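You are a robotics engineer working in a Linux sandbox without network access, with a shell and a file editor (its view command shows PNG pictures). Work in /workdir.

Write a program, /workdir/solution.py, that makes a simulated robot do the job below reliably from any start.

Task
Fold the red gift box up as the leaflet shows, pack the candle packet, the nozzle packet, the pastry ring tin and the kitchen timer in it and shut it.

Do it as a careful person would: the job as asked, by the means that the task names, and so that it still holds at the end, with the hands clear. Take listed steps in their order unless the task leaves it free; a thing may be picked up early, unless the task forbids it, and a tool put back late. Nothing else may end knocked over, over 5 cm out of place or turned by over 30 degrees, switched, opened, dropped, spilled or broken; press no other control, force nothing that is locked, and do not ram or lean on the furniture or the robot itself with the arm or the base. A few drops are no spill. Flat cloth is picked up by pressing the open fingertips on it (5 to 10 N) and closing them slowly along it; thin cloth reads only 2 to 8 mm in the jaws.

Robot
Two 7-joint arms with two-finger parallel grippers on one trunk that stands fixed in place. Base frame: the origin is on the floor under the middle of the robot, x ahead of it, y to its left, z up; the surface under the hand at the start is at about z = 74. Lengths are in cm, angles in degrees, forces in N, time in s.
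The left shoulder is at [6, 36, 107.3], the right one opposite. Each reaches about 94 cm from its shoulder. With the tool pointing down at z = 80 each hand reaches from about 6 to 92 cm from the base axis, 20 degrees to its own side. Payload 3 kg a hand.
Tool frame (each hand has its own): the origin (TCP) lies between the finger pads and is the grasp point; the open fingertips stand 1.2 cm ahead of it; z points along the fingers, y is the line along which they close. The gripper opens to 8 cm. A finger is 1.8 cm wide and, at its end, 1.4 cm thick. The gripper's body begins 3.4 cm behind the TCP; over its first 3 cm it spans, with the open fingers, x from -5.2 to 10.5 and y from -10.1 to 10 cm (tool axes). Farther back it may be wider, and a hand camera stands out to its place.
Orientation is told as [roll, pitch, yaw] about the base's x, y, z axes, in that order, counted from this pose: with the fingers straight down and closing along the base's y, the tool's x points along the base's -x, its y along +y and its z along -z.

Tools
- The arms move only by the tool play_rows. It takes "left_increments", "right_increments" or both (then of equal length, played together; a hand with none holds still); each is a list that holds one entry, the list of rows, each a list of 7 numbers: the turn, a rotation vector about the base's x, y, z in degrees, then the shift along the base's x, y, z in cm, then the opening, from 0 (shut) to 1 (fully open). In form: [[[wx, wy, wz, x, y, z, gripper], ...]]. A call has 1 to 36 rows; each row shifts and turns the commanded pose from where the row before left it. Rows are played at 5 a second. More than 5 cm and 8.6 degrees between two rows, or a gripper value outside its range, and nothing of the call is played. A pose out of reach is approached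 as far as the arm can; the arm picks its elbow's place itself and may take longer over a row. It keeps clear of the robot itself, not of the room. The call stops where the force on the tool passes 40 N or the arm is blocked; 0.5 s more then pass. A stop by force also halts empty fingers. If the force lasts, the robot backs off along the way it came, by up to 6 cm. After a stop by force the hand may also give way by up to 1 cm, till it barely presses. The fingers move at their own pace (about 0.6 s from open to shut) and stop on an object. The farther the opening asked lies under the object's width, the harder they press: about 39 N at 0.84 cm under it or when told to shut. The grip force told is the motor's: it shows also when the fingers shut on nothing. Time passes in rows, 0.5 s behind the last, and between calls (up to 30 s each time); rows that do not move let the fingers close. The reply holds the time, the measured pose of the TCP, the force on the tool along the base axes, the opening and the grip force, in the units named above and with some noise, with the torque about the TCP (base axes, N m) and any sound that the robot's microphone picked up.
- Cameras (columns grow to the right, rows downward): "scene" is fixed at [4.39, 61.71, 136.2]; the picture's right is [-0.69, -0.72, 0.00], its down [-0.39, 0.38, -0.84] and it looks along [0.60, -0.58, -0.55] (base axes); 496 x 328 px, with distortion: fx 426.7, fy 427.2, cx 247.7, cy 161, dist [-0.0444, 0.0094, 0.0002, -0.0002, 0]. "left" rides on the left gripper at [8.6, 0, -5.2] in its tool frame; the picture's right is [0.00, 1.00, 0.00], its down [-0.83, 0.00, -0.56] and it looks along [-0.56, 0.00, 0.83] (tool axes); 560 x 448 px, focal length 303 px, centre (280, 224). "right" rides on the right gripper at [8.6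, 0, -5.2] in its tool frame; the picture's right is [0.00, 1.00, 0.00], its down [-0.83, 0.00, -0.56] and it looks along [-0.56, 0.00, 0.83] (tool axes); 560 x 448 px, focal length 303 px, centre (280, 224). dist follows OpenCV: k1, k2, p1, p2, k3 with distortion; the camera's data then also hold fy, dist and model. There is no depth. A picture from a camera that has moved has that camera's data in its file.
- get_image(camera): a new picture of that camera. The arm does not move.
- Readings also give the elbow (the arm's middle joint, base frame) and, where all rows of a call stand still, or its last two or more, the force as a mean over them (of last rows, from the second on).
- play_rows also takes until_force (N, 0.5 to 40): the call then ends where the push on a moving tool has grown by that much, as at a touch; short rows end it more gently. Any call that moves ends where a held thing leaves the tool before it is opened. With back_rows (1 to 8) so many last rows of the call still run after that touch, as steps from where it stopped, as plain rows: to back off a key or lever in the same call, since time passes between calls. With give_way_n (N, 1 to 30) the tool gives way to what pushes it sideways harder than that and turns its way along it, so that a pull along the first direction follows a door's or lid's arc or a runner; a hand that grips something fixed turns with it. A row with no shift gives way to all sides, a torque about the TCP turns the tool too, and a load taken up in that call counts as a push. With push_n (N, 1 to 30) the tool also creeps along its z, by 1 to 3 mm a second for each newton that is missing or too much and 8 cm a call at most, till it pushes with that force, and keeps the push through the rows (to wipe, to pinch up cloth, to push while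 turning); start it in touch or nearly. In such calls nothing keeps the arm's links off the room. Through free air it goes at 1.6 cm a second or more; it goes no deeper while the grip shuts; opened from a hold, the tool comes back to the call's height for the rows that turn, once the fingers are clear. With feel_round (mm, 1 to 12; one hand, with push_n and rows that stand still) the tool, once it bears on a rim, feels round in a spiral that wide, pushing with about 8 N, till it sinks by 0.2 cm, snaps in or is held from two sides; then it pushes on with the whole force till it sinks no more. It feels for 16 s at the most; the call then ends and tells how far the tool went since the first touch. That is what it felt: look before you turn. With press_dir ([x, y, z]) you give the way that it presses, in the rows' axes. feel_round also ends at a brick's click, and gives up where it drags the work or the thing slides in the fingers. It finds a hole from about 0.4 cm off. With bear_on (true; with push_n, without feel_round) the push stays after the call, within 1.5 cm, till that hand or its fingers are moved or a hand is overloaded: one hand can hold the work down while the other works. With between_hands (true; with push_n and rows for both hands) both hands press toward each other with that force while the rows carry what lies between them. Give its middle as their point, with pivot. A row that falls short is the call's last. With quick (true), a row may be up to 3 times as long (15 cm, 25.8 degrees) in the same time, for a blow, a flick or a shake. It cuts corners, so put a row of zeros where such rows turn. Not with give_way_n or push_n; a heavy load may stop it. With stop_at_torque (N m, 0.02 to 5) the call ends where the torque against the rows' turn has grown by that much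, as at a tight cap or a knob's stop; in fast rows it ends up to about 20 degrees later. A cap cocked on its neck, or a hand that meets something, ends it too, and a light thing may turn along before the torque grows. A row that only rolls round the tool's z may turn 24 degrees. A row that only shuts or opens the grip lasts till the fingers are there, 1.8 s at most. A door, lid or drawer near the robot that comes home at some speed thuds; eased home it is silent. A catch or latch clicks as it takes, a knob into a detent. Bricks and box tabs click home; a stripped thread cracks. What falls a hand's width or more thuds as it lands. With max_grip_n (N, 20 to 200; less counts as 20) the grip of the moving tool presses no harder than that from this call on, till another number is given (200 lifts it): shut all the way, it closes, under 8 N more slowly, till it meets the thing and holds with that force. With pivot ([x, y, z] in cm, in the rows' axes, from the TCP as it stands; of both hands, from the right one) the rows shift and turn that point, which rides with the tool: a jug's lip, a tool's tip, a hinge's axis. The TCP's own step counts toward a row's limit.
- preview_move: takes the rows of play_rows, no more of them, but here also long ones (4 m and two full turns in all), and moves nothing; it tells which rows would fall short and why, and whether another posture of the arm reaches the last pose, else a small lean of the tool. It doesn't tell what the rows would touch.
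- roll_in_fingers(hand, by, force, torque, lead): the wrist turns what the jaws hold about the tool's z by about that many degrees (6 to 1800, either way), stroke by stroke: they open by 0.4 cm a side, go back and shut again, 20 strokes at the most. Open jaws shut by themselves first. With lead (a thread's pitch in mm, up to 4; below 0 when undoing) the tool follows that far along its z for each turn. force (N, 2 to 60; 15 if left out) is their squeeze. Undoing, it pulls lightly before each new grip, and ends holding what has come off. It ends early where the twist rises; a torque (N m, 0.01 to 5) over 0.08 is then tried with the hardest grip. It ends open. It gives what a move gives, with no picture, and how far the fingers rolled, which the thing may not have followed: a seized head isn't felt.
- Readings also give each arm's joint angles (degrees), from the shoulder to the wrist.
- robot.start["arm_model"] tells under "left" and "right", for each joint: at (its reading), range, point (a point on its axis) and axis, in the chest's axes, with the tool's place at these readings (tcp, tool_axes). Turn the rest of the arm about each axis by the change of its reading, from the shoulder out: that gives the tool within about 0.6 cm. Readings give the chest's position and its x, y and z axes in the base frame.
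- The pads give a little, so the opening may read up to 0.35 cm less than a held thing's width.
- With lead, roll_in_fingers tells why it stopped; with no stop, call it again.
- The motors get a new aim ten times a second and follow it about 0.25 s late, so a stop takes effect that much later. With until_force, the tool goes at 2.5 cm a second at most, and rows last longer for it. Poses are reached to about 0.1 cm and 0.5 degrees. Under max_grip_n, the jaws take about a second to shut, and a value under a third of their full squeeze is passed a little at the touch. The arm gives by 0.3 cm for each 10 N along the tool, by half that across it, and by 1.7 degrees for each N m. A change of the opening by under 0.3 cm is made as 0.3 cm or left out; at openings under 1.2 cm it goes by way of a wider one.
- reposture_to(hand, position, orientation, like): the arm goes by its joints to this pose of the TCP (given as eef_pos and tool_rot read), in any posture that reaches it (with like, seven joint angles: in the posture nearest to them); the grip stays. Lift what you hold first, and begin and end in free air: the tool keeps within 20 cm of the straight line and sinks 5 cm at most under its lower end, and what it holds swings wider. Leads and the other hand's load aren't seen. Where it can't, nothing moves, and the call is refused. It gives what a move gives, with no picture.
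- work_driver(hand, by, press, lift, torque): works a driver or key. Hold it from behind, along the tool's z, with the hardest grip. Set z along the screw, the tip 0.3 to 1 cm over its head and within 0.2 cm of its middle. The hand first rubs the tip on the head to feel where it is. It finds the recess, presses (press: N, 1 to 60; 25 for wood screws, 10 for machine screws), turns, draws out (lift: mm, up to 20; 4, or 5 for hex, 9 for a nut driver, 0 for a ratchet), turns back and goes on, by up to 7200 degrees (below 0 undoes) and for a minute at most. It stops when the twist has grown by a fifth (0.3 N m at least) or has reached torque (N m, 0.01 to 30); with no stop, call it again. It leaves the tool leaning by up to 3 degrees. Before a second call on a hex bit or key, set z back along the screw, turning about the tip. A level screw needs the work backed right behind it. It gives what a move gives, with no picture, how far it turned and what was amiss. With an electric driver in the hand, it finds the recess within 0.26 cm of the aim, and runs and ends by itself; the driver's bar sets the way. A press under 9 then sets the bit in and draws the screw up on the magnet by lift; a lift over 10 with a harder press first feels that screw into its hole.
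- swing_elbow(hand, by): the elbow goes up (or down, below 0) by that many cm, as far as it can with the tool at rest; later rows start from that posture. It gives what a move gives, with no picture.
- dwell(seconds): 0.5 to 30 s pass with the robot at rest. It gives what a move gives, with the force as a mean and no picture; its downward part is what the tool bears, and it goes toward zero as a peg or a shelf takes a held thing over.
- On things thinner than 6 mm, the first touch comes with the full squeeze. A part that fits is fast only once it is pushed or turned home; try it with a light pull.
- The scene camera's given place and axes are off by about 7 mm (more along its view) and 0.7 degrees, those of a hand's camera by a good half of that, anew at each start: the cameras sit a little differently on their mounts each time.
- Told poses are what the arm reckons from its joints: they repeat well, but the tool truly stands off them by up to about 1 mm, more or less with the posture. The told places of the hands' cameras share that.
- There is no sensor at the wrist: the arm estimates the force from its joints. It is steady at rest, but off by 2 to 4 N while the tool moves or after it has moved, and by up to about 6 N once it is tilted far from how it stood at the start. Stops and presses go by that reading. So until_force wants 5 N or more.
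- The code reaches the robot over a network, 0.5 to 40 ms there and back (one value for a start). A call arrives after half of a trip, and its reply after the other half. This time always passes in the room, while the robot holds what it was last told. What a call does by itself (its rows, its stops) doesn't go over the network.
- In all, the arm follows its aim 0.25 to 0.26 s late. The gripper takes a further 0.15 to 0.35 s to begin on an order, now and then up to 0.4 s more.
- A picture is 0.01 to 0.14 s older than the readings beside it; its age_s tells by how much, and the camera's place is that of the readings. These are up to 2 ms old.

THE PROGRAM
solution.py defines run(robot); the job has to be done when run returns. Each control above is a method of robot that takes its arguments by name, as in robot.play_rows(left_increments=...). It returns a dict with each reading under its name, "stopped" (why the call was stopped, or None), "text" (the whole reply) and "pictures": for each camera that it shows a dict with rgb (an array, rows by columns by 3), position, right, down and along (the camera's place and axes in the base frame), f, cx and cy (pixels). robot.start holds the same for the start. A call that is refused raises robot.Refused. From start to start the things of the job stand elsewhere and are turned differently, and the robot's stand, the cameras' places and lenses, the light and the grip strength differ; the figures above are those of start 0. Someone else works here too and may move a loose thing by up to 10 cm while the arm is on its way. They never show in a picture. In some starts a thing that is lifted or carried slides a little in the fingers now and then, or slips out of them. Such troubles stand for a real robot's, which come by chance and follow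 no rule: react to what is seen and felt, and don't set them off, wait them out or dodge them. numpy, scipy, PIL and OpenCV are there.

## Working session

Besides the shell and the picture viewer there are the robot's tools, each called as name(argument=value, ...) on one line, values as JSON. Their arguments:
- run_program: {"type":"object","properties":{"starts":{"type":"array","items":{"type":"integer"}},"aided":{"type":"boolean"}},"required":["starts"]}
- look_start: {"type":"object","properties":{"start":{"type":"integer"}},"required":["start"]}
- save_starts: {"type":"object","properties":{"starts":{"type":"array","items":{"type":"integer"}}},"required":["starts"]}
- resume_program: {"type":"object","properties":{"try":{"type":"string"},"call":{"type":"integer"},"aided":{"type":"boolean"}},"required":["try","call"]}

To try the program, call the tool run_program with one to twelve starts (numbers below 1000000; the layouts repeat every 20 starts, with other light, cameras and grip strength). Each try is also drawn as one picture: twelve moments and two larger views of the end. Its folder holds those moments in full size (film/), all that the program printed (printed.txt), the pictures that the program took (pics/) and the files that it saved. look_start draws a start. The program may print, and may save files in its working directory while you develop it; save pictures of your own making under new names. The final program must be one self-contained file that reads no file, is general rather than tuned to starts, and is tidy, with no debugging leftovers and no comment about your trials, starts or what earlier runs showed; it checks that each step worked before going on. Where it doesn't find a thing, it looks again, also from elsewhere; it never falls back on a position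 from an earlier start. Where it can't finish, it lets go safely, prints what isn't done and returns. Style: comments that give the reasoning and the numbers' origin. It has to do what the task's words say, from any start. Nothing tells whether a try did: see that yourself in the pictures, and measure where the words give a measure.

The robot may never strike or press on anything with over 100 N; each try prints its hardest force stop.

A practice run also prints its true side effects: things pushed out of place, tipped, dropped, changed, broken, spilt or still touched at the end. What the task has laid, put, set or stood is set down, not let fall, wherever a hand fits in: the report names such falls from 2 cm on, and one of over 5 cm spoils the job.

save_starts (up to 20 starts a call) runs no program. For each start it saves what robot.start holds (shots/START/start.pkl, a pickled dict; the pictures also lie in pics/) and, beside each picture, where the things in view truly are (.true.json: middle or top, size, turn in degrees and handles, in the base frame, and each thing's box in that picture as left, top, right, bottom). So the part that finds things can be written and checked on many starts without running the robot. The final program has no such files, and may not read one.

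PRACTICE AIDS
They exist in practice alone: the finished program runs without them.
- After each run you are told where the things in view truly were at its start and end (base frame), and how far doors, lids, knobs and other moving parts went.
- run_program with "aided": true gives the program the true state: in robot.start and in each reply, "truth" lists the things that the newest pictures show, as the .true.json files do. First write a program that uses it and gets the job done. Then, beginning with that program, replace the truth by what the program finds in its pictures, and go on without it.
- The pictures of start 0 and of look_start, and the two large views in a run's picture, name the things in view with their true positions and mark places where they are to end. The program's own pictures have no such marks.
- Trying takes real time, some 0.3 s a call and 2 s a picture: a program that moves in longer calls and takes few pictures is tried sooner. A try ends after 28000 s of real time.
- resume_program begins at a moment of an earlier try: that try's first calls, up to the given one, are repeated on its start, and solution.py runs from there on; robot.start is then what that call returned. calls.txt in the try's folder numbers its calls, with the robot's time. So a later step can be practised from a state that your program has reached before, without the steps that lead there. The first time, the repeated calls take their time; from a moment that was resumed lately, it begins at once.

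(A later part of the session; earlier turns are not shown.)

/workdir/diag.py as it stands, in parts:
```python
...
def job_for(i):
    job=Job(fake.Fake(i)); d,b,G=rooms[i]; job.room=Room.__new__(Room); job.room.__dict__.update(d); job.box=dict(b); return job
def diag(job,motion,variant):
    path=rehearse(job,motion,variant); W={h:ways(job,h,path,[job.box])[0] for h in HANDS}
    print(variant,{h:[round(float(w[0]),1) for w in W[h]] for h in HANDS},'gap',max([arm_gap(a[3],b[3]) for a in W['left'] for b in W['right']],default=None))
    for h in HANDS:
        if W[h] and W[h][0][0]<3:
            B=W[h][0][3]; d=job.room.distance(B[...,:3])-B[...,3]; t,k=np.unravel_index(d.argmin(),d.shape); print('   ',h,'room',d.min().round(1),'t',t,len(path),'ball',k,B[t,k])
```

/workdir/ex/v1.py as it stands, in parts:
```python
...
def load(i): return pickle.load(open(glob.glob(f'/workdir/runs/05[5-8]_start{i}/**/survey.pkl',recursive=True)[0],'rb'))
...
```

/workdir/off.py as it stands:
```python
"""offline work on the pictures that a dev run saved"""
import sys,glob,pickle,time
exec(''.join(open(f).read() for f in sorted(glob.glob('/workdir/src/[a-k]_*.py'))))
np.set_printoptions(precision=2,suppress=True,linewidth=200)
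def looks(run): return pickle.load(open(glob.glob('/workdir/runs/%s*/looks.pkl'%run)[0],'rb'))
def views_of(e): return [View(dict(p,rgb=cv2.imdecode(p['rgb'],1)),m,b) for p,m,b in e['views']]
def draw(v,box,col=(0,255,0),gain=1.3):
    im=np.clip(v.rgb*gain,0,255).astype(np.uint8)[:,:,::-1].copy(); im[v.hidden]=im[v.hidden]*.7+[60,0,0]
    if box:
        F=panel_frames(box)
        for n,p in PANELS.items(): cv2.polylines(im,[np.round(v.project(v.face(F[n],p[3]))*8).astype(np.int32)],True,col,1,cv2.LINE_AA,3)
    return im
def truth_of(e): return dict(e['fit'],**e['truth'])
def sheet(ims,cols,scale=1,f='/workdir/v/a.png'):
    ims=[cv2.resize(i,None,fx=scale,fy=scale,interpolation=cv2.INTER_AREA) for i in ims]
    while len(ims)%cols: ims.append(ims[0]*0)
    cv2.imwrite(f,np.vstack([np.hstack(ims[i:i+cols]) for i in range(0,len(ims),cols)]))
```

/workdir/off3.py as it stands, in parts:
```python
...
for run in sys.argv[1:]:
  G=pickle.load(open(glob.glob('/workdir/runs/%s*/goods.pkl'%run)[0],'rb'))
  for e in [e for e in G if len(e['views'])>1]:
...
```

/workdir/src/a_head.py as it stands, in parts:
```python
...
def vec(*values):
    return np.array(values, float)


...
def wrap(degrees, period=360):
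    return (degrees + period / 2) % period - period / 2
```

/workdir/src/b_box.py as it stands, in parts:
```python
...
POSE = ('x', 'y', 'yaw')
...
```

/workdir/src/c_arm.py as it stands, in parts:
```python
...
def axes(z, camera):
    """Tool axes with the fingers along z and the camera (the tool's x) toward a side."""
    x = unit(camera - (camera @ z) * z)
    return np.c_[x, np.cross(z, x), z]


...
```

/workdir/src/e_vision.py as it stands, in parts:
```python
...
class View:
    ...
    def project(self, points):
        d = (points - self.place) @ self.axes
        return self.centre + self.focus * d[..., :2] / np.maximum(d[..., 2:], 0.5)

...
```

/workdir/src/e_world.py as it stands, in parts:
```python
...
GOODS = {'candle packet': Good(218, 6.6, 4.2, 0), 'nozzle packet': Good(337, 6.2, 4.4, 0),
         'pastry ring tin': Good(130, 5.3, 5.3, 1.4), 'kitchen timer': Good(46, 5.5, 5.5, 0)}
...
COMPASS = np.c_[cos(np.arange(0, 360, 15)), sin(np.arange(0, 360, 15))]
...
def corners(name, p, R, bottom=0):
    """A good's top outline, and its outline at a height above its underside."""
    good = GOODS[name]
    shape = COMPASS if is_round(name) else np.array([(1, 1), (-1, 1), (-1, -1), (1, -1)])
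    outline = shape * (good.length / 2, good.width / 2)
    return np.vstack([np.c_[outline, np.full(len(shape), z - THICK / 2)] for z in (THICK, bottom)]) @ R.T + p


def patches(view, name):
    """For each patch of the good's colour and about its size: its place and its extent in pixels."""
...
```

resume_program(try="062_start9", call=445, aided=true)

```text
start 9: the program ran to its end; ended at 1220 s after 360 calls; force stops 2, the hardest at 74 N; side effects: none; picture: runs/066_start9/film.png
truly, at the start (base frame, cm): red gift box middle [51.3, -20.3, 74.1], turned 175.0 degrees; candle packet middle [52.9, 28.6, 75.4], turned -85.0 degrees; red gift box inside top [51.3, -20.5, 74.3], turned 175.0 degrees; nozzle packet middle [46.8, 14.3, 75.4], turned -80.0 degrees; pastry ring tin middle [45.2, 27.7, 75.4], turned -173.0 degrees; kitchen timer middle [54.5, 15.2, 75.4], turned -173.0 degrees; white goods tray middle [50.0, 21.2, 74.6], turned -173.0 degrees; red gift box right side middle [41.2, -19.4, 74.1], turned to -0.0 degrees (shut 90.0, open 0.0); red gift box back wall middle [50.4, -30.9, 74.1], turned to -0.0 degrees (shut 90.0, open 0.0); red gift box left side middle [61.4, -21.2, 74.1], turned to -0.0 degrees (shut 90.0, open 0.0); red gift box front wall middle [52.2, -9.7, 74.1], turned to -0.0 degrees (shut 90.0, open 0.0); red gift box right back ear middle [40.3, -30.0, 74.1], turned to 0.0 degrees (shut 90.0, open 0.0); red gift box wall top middle [52.5, -6.9, 74.1], turned to -0.0 degrees (shut 90.0, open 0.0); red gift box right front ear middle [42.2, -8.7, 74.1], turned to -0.0 degrees (shut 90.0, open 0.0); red gift box left back ear middle [60.5, -31.7, 74.1], turned to 0.0 degrees (shut 90.0, open 0.0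); red gift box left front ear middle [62.3, -10.5, 74.1], turned to -0.0 degrees (shut 90.0, open 0.0)
truly, at the end (base frame, cm): red gift box middle [55.8, -21.6, 74.1], turned 171.0 degrees; candle packet middle [52.9, 28.6, 75.4], turned -85.0 degrees; red gift box inside top [55.8, -21.8, 74.3], turned 171.0 degrees; nozzle packet middle [51.8, -25.1, 75.3], turned -11.0 degrees; pastry ring tin middle [45.2, 27.7, 75.4], turned -173.0 degrees; kitchen timer middle [59.4, -22.5, 75.4], turned 23.0 degrees; red gift box right lid wing middle [46.1, -37.8, 83.2], turned to 98.2 degrees (shut 90.0, open 0.0); red gift box lid flap middle [51.8, -45.9, 87.9], turned to 52.0 degrees (shut 90.0, open 0.0); red gift box right side middle [48.2, -20.3, 76.6], turned to 90.0 degrees (shut 90.0, open 0.0); red gift box wall top middle [57.1, -13.8, 79.0], turned to 94.1 degrees (shut 90.0, open 0.0); red gift box right back ear middle [49.6, -28.7, 76.6], turned to 85.5 degrees (shut 90.0, open 0.0); red gift box lid middle [52.8, -39.7, 81.5], turned to 1.0 degrees (shut 90.0, open 0.0); red gift box left lid wing middle [59.8, -40.0, 83.2], turned to 98.5 degrees (shut 90.0, open 0.0); red gift box inner wall middle [57.0, -14.2, 76.6], turned to 85.0 degrees (shut 90.0, open 0.0); red gift box front wall middle [57.1, -13.5, 76.6], turned to 89.4 degrees (shut 90.0, open 0.0); red gift box back wall middle [54.1, -31.6, 75.6], turned to 35.0 degrees (shut 90.0, open 0.0)
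truly, parts that move: red gift box right side turns from 90 (shut) to 0 (open) degrees: -0 at the start, -0 to 90 on the way, 90 at the end; red gift box back wall turns from 90 (shut) to 0 (open) degrees: -0 at the start, -0 to 89.8 on the way, 35 at the end; red gift box left side turns from 90 (shut) to 0 (open) degrees: -0 at the start, -0 to 89.8 on the way, 89.8 at the end; red gift box front wall turns from 90 (shut) to 0 (open) degrees: -0 at the start, -0 to 90.5 on the way, 89.4 at the end; red gift box right back ear turns from 90 (shut) to 0 (open) degrees: 0 at the start, 0 to 89.6 on the way, 85.5 at the end; red gift box wall top turns from 90 (shut) to 0 (open) degrees: -0 at the start, -0 to 95.1 on the way, 94.1 at the end; red gift box right front ear turns from 90 (shut) to 0 (open) degrees: -0 at the start, -0 to 89.6 on the way, 89.6 at the end; red gift box left back ear turns from 90 (shut) to 0 (open) degrees: 0 at the start, 0 to 89.6 on the way, 85.4 at the end
o=83.3/94.4 in=95.0/84.8
  #630 locate kitche miss 0.05 err [0.02 0.02 0.13] yaw 0 tilt 25/0 at [ 3.69 -0.06  1.53]
#630 t1014 carry  score 3.0 [ 55.  -22.3 -12.7] name=kitchen timer camera=-1 (5.5, np.True_)
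   #637 stopped in row 2 (left hand): the force on the tool passed its limit at 48 N (the readings are from after the stop); the commanded pose is now the measured one
packing the kitchen timer: stopped in row 2 (left hand): the force on the tool passed its limit at 48 N (the readings are from after the stop); the commanded pose is now the measured one
  #646 inspect q0.94 err [ 0.05 -0.04  0.08] to=83.3/94.1 in=95.0/85.0
  #657 locate kitche miss 0.05 err [0.01 0.03 0.26] yaw -0 tilt 25/0 at [ 3.66 -0.08  1.66]
#657 t1045 carry  score 3.2 [ 55.1 -22.1 -11.9] name=kitchen timer camera=-1 (5.5, np.True_)
packing the kitchen timer: the fingers do not get round the kitchen timer
  #676 inspect q0.95 err [ 0.06 -0.1   0.4 ] to=83.3/94.0 in=95.0/85.1
  #687 locate kitche miss 0.05 err [0.04 0.02 0.13] yaw 0 tilt 25/0 at [ 3.66 -0.05  1.53]
#687 t1079 carry  score 2.5 [ 55.3 -22.3 -11.6] name=kitchen timer camera=-1 (5.5, np.True_)
packing the kitchen timer: the fingers do not get round the kitchen timer
  #706 inspect q0.95 err [-0.01 -0.01 -0.51] to=83.3/93.5 in=95.0/85.6
  #717 locate kitche miss 0.05 err [ 0.11 -0.06  0.16] yaw 0 tilt 25/0 at [ 3.72 -0.11  1.56]
#717 t1114 carry  score 1.7 [ 55.4 -22.4 -11.5] name=kitchen timer camera=-1 (5.5, np.True_)
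   #725 stopped in row 4 (left hand): the force on the tool passed its limit at 74 N (the readings are from after the stop); the commanded pose is now the measured one
packing the kitchen timer: the fingers do not get round the kitchen timer
  #736 inspect q0.95 err [-0.02 -0.07  0.24] to=83.3/94.0 in=95.0/85.1
  #748 locate kitche miss 0.05 err [ 0.05 -0.06  0.06] yaw 0 tilt 24/0 at [ 3.65 -0.18  1.46]
#748 t1150 carry  score 3.2 [ 55.6 -21.9  -9.8] name=kitchen timer camera=-1 (5.5, np.True_)
packing the kitchen timer: the fingers do not get round the kitchen timer
  #767 inspect q0.95 err [ 0.02 -0.05 -0.47] to=83.3/94.1 in=95.0/85.0
  #779 locate kitche miss 0.05 err [ 0.01 -0.02  0.15] yaw -0 tilt 155/0 at [ 3.66 -0.17  1.55]
#779 t1186 carry  score 3.9 [ 55.6 -21.5  -9.5] name=kitchen timer camera=-1 (5.5, np.True_)
packing the kitchen timer: the fingers do not get round the kitchen timer
  #799 inspect q0.94 err [ 0.01 -0.03 -0.56] to=83.3/94.1 in=95.0/85.0
FAILED could not pack the kitchen timer
```

```bash
cd /workdir; grep -v "^    #" runs/066_start9/printed.txt | head -40 | cut -c1-150
```

```text
#445 t0 roll_tray  score 4.0 [ 49.1 -22.3  -0.2] lean=20 camera=-1 hand=right 
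  #468 inspect q0.95 err [ 0.02 -0.01 -0.17] ba=35.0/35.9 li=3.3/1.2
== #468 pack the goods
#468 t804 shut_lid PLACE score 4.0 [ 55. -22. -15.] lean=10 
#468 t804 slide_box  score 4.0 [ 49.2 -22.4  -0.2] lean=0 camera=1 hand=left 
  #486 inspect q0.95 err [ 0.06 -0.07 -0.22] 
  #495 locate pastry miss 0.24 err [ 1.01 -0.01  0.01] yaw -0 tilt 39/0 at [-21.61  45.69   1.41]
  #501 locate pastry miss 0.02 err [ 0.01 -0.07  0.  ] yaw -0 tilt 0/0 at [-22.56  45.36   1.4 ]
  #507 locate nozzle miss 0.04 err [ 0.06 -0.06  0.  ] yaw -0 tilt 0/0 at [-17.45  32.88   1.4 ]
#507 t853 carry  score 4.0 [ 55.1 -22.1 -15.2] name=nozzle packet camera=-1 (4.4, np.True_)
  #528 locate nozzle miss 0.06 err [ 0.08 -0.03  0.1 ] yaw -0 tilt 0/0 at [-3.25 -1.36  1.4 ]
  #528 pack q0.74 err [ 0.1  -0.09 -0.11] 
#528 t886 push_back  score 4.0 [ 55.1 -22.1 -15.1] name=nozzle packet end=-5.05 camera=-1 
  #544 locate nozzle miss 0.05 err [-0.01 -0.05  0.1 ] yaw -0 tilt 0/0 at [-3.32 -5.    1.4 ]
  #544 pack q0.69 err [ 0.1   0.03 -0.11] 
  #552 locate kitche miss 0.05 err [ 0.1  -0.03  0.  ] yaw -0 tilt 0/0 at [-10.2   35.84   1.4 ]
#552 t918 carry  score 2.6 [ 55.1 -22.1 -15.1] name=kitchen timer camera=1 (5.5, np.True_)
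  #572 locate kitche miss 0.05 err [ 0.04 -0.04  0.21] yaw -0 tilt 25/0 at [ 3.58 -0.85  1.61]
  #572 pack q0.84 err [0.09 0.14 0.12] 
#572 t952 carry  score 1.6 [ 54.8 -22.9 -13.9] name=kitchen timer camera=-1 (5.5, np.True_)
packing the kitchen timer: the fingers do not get round the kitchen timer
  #591 inspect q0.95 err [-0.01 -0.08 -0.49] to=83.3/94.6 in=95.0/84.6
  #603 locate kitche miss 0.05 err [0.01 0.01 0.15] yaw 0 tilt 26/0 at [3.7  0.06 1.55]
#603 t986 carry  score 2.3 [ 54.8 -22.7 -13.5] name=kitchen timer camera=-1 (5.5, np.True_)
packing the kitchen timer: the fingers do not get round the kitchen timer
  #619 inspect q0.95 err [ 0.03 -0.01  0.32] to=83.3/94.4 in=95.0/84.8
  #630 locate kitche miss 0.05 err [0.02 0.02 0.13] yaw 0 tilt 25/0 at [ 3.69 -0.06  1.53]
#630 t1014 carry  score 3.0 [ 55.  -22.3 -12.7] name=kitchen timer camera=-1 (5.5, np.True_)
   #637 stopped in row 2 (left hand): the force on the tool passed its limit at 48 N (the readings are from after the stop); the commanded pose is now
packing the kitchen timer: stopped in row 2 (left hand): the force on the tool passed its limit at 48 N (the readings are from after the stop); the co
  #646 inspect q0.94 err [ 0.05 -0.04  0.08] to=83.3/94.1 in=95.0/85.0
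  #657 locate kitche miss 0.05 err [0.01 0.03 0.26] yaw -0 tilt 25/0 at [ 3.66 -0.08  1.66]
#657 t1045 carry  score 3.2 [ 55.1 -22.1 -11.9] name=kitchen timer camera=-1 (5.5, np.True_)
packing the kitchen timer: the fingers do not get round the kitchen timer
  #676 inspect q0.95 err [ 0.06 -0.1   0.4 ] to=83.3/94.0 in=95.0/85.1
  #687 locate kitche miss 0.05 err [0.04 0.02 0.13] yaw 0 tilt 25/0 at [ 3.66 -0.05  1.53]
#687 t1079 carry  score 2.5 [ 55.3 -22.3 -11.6] name=kitchen timer camera=-1 (5.5, np.True_)
packing the kitchen timer: the fingers do not get round the kitchen timer
  #706 inspect q0.95 err [-0.01 -0.01 -0.51] to=83.3/93.5 in=95.0/85.6
  #717 locate kitche miss 0.05 err [ 0.11 -0.06  0.16] yaw 0 tilt 25/0 at [ 3.72 -0.11  1.56]
```

```bash
cd /workdir && sed -n '718,730p;631,639p' runs/066_start9/calls.txt | tr '\n' ';'; cat diag.py; cat > /tmp/g.py <<'E'
import sys; sys.path.insert(0,'/workdir')
exec(open('/workdir/off.py').read())
G=pickle.load(open('/workdir/runs/066_start9/goods.pkl','rb'))
ims=[]
for e in G:
    if e['n'] in (552,572,495) and len(e['views'])>1:
        for v in views_of(e):
            T=e['truth']; p=vec(*T['centre']); c=np.clip(v.project(p).astype(int),60,380); name=e['name']; print(T['size'],T['foot_top_z'])
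            hue, saturation, value = cv2.cvtColor(v.rgb, cv2.COLOR_RGB2HSV).transpose(2, 0, 1)
            mask = ((np.abs(wrap(hue - GOODS[name].hue)) < 13) & (saturation > 0.3) & (value > 30)).astype(np.uint8)
            col=[]
            for im in (np.clip(v.rgb*1.3,0,255).astype(np.uint8)[:,:,::-1],np.dstack([mask*255]*3)):
                im=cv2.resize(im[c[1]-55:c[1]+55,c[0]-55:c[0]+55],None,fx=4,fy=4,interpolation=cv2.INTER_CUBIC)
                for ring in np.split(corners(name,p,np.eye(3),GOODS[name].bare),2):
                    for q in (v.project(ring)-c+55+.5)*4-.5: cv2.circle(im,tuple(np.round(q).astype(int).tolist()),2,(255,0,0),-1)
                col.append(im)
            ims.append(np.vstack(col))
sheet(ims,6,.55)
E
python /tmp/g.py
```

```text
631 1017.1 s reposture_to;632 1018.9 s reposture_to;633 1020.6 s reposture_to;634 1021.9 s play_rows;635 1023.2 s play_rows;636 1023.2 s get_image;637 1024.2 s play_rows;638 1025.8 s play_rows;639 1026.6 s play_rows;718 1117.2 s reposture_to;719 1119.0 s reposture_to;720 1120.8 s reposture_to;721 1122.0 s play_rows;722 1123.3 s play_rows;723 1123.3 s get_image;724 1124.3 s play_rows;725 1125.5 s play_rows;726 1127.2 s play_rows;727 1128.0 s play_rows;728 1129.8 s play_rows;729 1131.4 s reposture_to;730 1132.9 s reposture_to;"""why does a motion not fit?  diag(layout, motion, variant[, place])"""
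import sys,glob,pickle,time,fake
exec(''.join(open(f).read() for f in sorted(glob.glob('/workdir/src/[a-k]_*.py'))))
np.set_printoptions(precision=1,suppress=True,linewidth=200)
rooms=pickle.load(open('/workdir/ex/rooms.pkl','rb'))
def job_for(i):
    job=Job(fake.Fake(i)); d,b,G=rooms[i]; job.room=Room.__new__(Room); job.room.__dict__.update(d); job.box=dict(b); return job
def diag(job,motion,variant):
    path=rehearse(job,motion,variant); W={h:ways(job,h,path,[job.box])[0] for h in HANDS}
    print(variant,{h:[round(float(w[0]),1) for w in W[h]] for h in HANDS},'gap',max([arm_gap(a[3],b[3]) for a in W['left'] for b in W['right']],default=None))
    for h in HANDS:
        if W[h] and W[h][0][0]<3:
            B=W[h][0][3]; d=job.room.distance(B[...,:3])-B[...,3]; t,k=np.unravel_index(d.argmin(),d.shape); print('   ',h,'room',d.min().round(1),'t',t,len(path),'ball',k,B[t,k])
[5.3, 5.3, 2.1] [74.4, 76.5]
[5.3, 5.3, 2.1] [74.4, 76.5]
[5.5, 5.5, 2.1] [74.4, 76.5]
[5.5, 5.5, 2.1] [74.4, 76.5]
[5.5, 5.5, 2.1] [74.3, 76.4]
[5.5, 5.5, 2.1] [74.3, 76.4]
```

View /workdir/v/a.png

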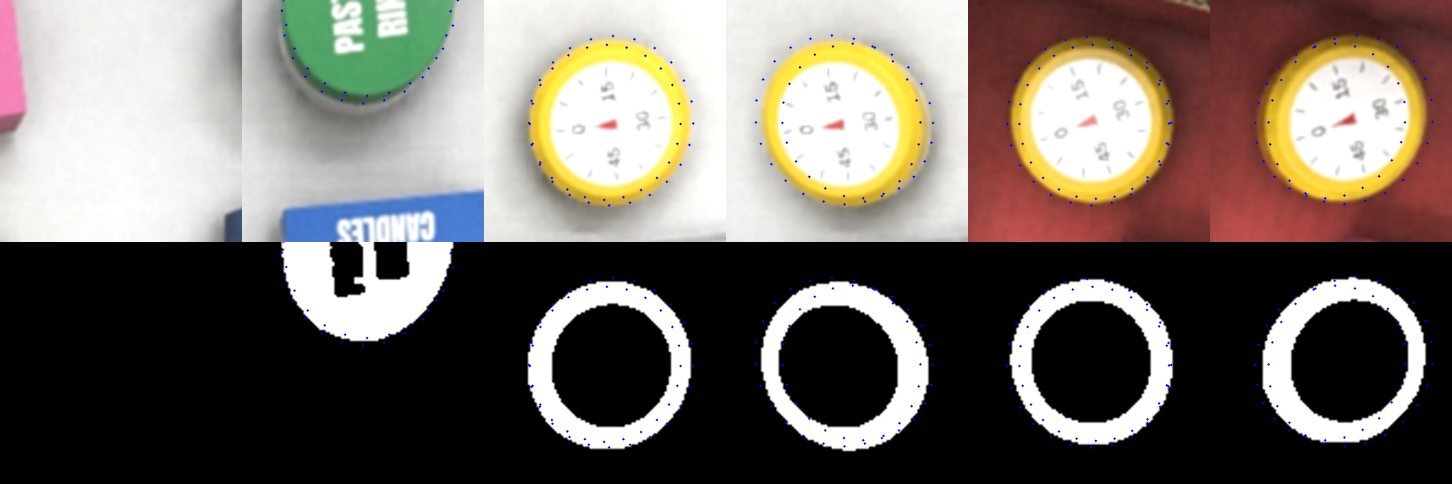

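```bash
cd /workdir && cat > /tmp/g.py <<'E'
import sys; sys.path.insert(0,'/workdir')
exec(open('/workdir/off.py').read())
for name in ('kitchen timer','pastry ring tin'):
  D=[]
  for run in ('062','063','066'):
    for e in pickle.load(open(glob.glob('/workdir/runs/%s*/goods.pkl'%run)[0],'rb')):
        if e['name']==name and e['truth'] and (len(e['views'])>1) and e['n']!=495:
            p=vec(*e['truth']['centre']); o=[]
            for v in views_of(e):
                c=[x for x in patches(v,name) if np.linalg.norm((x[0]-p)[:2])<2]
                if c: o.append((v,c[-1 if 'tin' in name else 0][1]))
            if len(o)==2: D.append((p,o,e['truth']['foot_top_z'][0]))
  def res(x):
    r=[]
    for i,(p,o,z0) in enumerate(D):
        c=p[:2]+x[5+3*i:7+3*i]
        P=np.vstack([np.c_[COMPASS*rr+c,np.full(24,z0-.03+z)] for rr,z in ((x[0],x[1]),(x[0],x[2]),(x[3],x[4]))])
        r+=[((v.project(P)@COMPASS.T).max(0)+x[7+3*i]-ex)*((p-v.place)@v.axes[:,2])/v.focus for v,ex in o]+[[.1*x[7+3*i]]]
    return np.concatenate(r+[[x[4]-2.1]])
  f=least_squares(res,np.r_[(2.75,0,1.5,2.5,2.1) if 'timer' in name else (2.65,1.4,2.0,2.6,2.1),np.zeros(3*len(D))]); print(name,len(D),f.x[:5],np.sqrt(np.mean(f.fun**2)),f.x[7::3])
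E
python /tmp/g.py; cat > /tmp/d.py <<'E'
import sys; sys.path.insert(0,'/workdir')
exec(open('/workdir/diag.py').read())
job=job_for(9); job.box.update(back=35,lid=1)
for pl in ((49,-22,0),(52,-20,5),(55,-22,-15),(52,-26,0),(52,-30,0)):
    job.box.update(zip(POSE,pl)); print(pl)
    for lean in (10,16,22,30): diag(job,shut_lid,dict(lean=lean))
E
python /tmp/d.py
```

```text
kitchen timer 12 [ 2.81  1.18  1.5  -0.91  2.1 ] 0.027345653205353537 [ 0.24  0.1   0.19  0.25 -0.06 -0.1  -0.08 -0.04 -0.06 -0.06 -0.05 -0.07]
pastry ring tin 5 [2.67 1.26 1.95 2.54 2.1 ] 0.026777357574819846 [ 0.2   0.59 -0.77 -0.61  0.53]
(49, -22, 0)
{'lean': 10} {'left': [4.0, 1.5], 'right': [4.0, 4.0, 4.0, 4.0, 4.0, 4.0]} gap 8.55736843754907
{'lean': 16} {'left': [3.7, 1.8], 'right': [4.0, 4.0, 4.0, 4.0, 4.0, 4.0]} gap 8.559120331319724
{'lean': 22} {'left': [4.0], 'right': [4.0, 4.0, 4.0, 4.0, 4.0, 4.0]} gap 8.557410318685207
{'lean': 30} {'left': [4.0, 4.0], 'right': [4.0, 4.0, 4.0, 4.0, 4.0]} gap 8.55694760618074
(52, -20, 5)
{'lean': 10} {'left': [2.8], 'right': [4.0, 4.0, 4.0, 4.0, 4.0, 4.0]} gap 8.310576953245413
    left room 0.3 t 33 44 ball 45 [49.8  4.8 76.3  2. ]
{'lean': 16} {'left': [2.8], 'right': [4.0, 4.0, 4.0, 4.0, 4.0, 4.0]} gap 8.315574203292208
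    left room 0.3 t 33 44 ball 45 [49.8  4.8 76.3  2. ]
{'lean': 22} {'left': [2.8], 'right': [4.0, 4.0, 4.0, 4.0, 4.0, 4.0]} gap 8.312173438783727
    left room 0.3 t 33 43 ball 45 [49.8  4.8 76.3  2. ]
{'lean': 30} {'left': [2.8, 2.8], 'right': [4.0, 4.0, 4.0, 4.0, 4.0, 4.0]} gap 8.324472684802394
    left room 0.3 t 33 44 ball 45 [49.8  4.8 76.3  2. ]
(55, -22, -15)
{'lean': 10} {'left': [4.0, 4.0, 4.0, 4.0, 3.8], 'right': [4.0, 4.0, 4.0, 3.0, 2.8, 2.3]} gap 8.557207775209045
{'lean': 16} {'left': [4.0, 4.0, 4.0, 4.0, 2.1], 'right': [4.0, 4.0, 4.0, 3.5, 2.9, 2.7]} gap 8.557216189752996
{'lean': 22} {'left': [4.0, 4.0, 4.0, 3.3], 'right': [4.0, 4.0, 4.0, 4.0, 3.3, 2.8]} gap 8.556903316702854
{'lean': 30} {'left': [4.0, 4.0, 4.0, 4.0, 3.5], 'right': [4.0, 4.0, 3.8, 2.3, 2.4]} gap 8.556663895242584
(52, -26, 0)
{'lean': 10} {'left': [3.0], 'right': [4.0, 4.0, 4.0, 4.0, 4.0, 4.0]} gap 2.297787682382391
    left room 6.2 t 33 44 ball 45 [52.  -1.1 76.3  2. ]
{'lean': 16} {'left': [3.7, 3.6, 2.9], 'right': [4.0, 4.0, 4.0, 4.0, 4.0, 4.0]} gap 8.558365605769268
{'lean': 22} {'left': [4.0, 4.0], 'right': [4.0, 4.0, 4.0, 4.0, 4.0, 4.0]} gap 8.557769065804974
{'lean': 30} {'left': [4.0, 3.5], 'right': [4.0, 4.0, 4.0, 4.0, 4.0, 2.0]} gap 8.55778855422485
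(52, -30, 0)
{'lean': 10} {'left': [2.2], 'right': [4.0, 4.0, 4.0, 4.0, 4.0, 4.0]} gap 4.45726432587728
    left room 10.2 t 33 44 ball 45 [52.  -5.1 76.3  2. ]
{'lean': 16} {'left': [2.2, 1.9], 'right': [4.0, 4.0, 4.0, 4.0, 4.0, 4.0]} gap 8.557210073912783
    left room 10.2 t 33 44 ball 45 [52.  -5.1 76.3  2. ]
{'lean': 22} {'left': [3.9, 2.9], 'right': [4.0, 4.0, 4.0, 4.0, 4.0, 4.0]} gap 8.55784702498822
{'lean': 30} {'left': [4.0, 2.2], 'right': [4.0, 4.0, 4.0, 4.0, 4.0, 2.3]} gap 8.558012386750717
```

```bash
cd /workdir && ls && wc -l src/*.py
```

```text
build.sh
dev.sh
diag.py
dry.py
ed.py
ex
fake.py
lay.py
mk.sh
mont.py
off.py
off1.py
off2.py
off3.py
pics
runs
scan.py
shots
solution.py
src
start0
t.py
tools.py
v
   55 src/a_head.py
   74 src/b_box.py
  128 src/c_arm.py
  226 src/e_vision.py
  141 src/e_world.py
  240 src/f_robot.py
  110 src/g_plan.py
  272 src/h_tray.py
  181 src/i_lid.py
  241 src/j_pack.py
  181 src/k_steps.py
  121 src/z_dev.py
 1970 total
```

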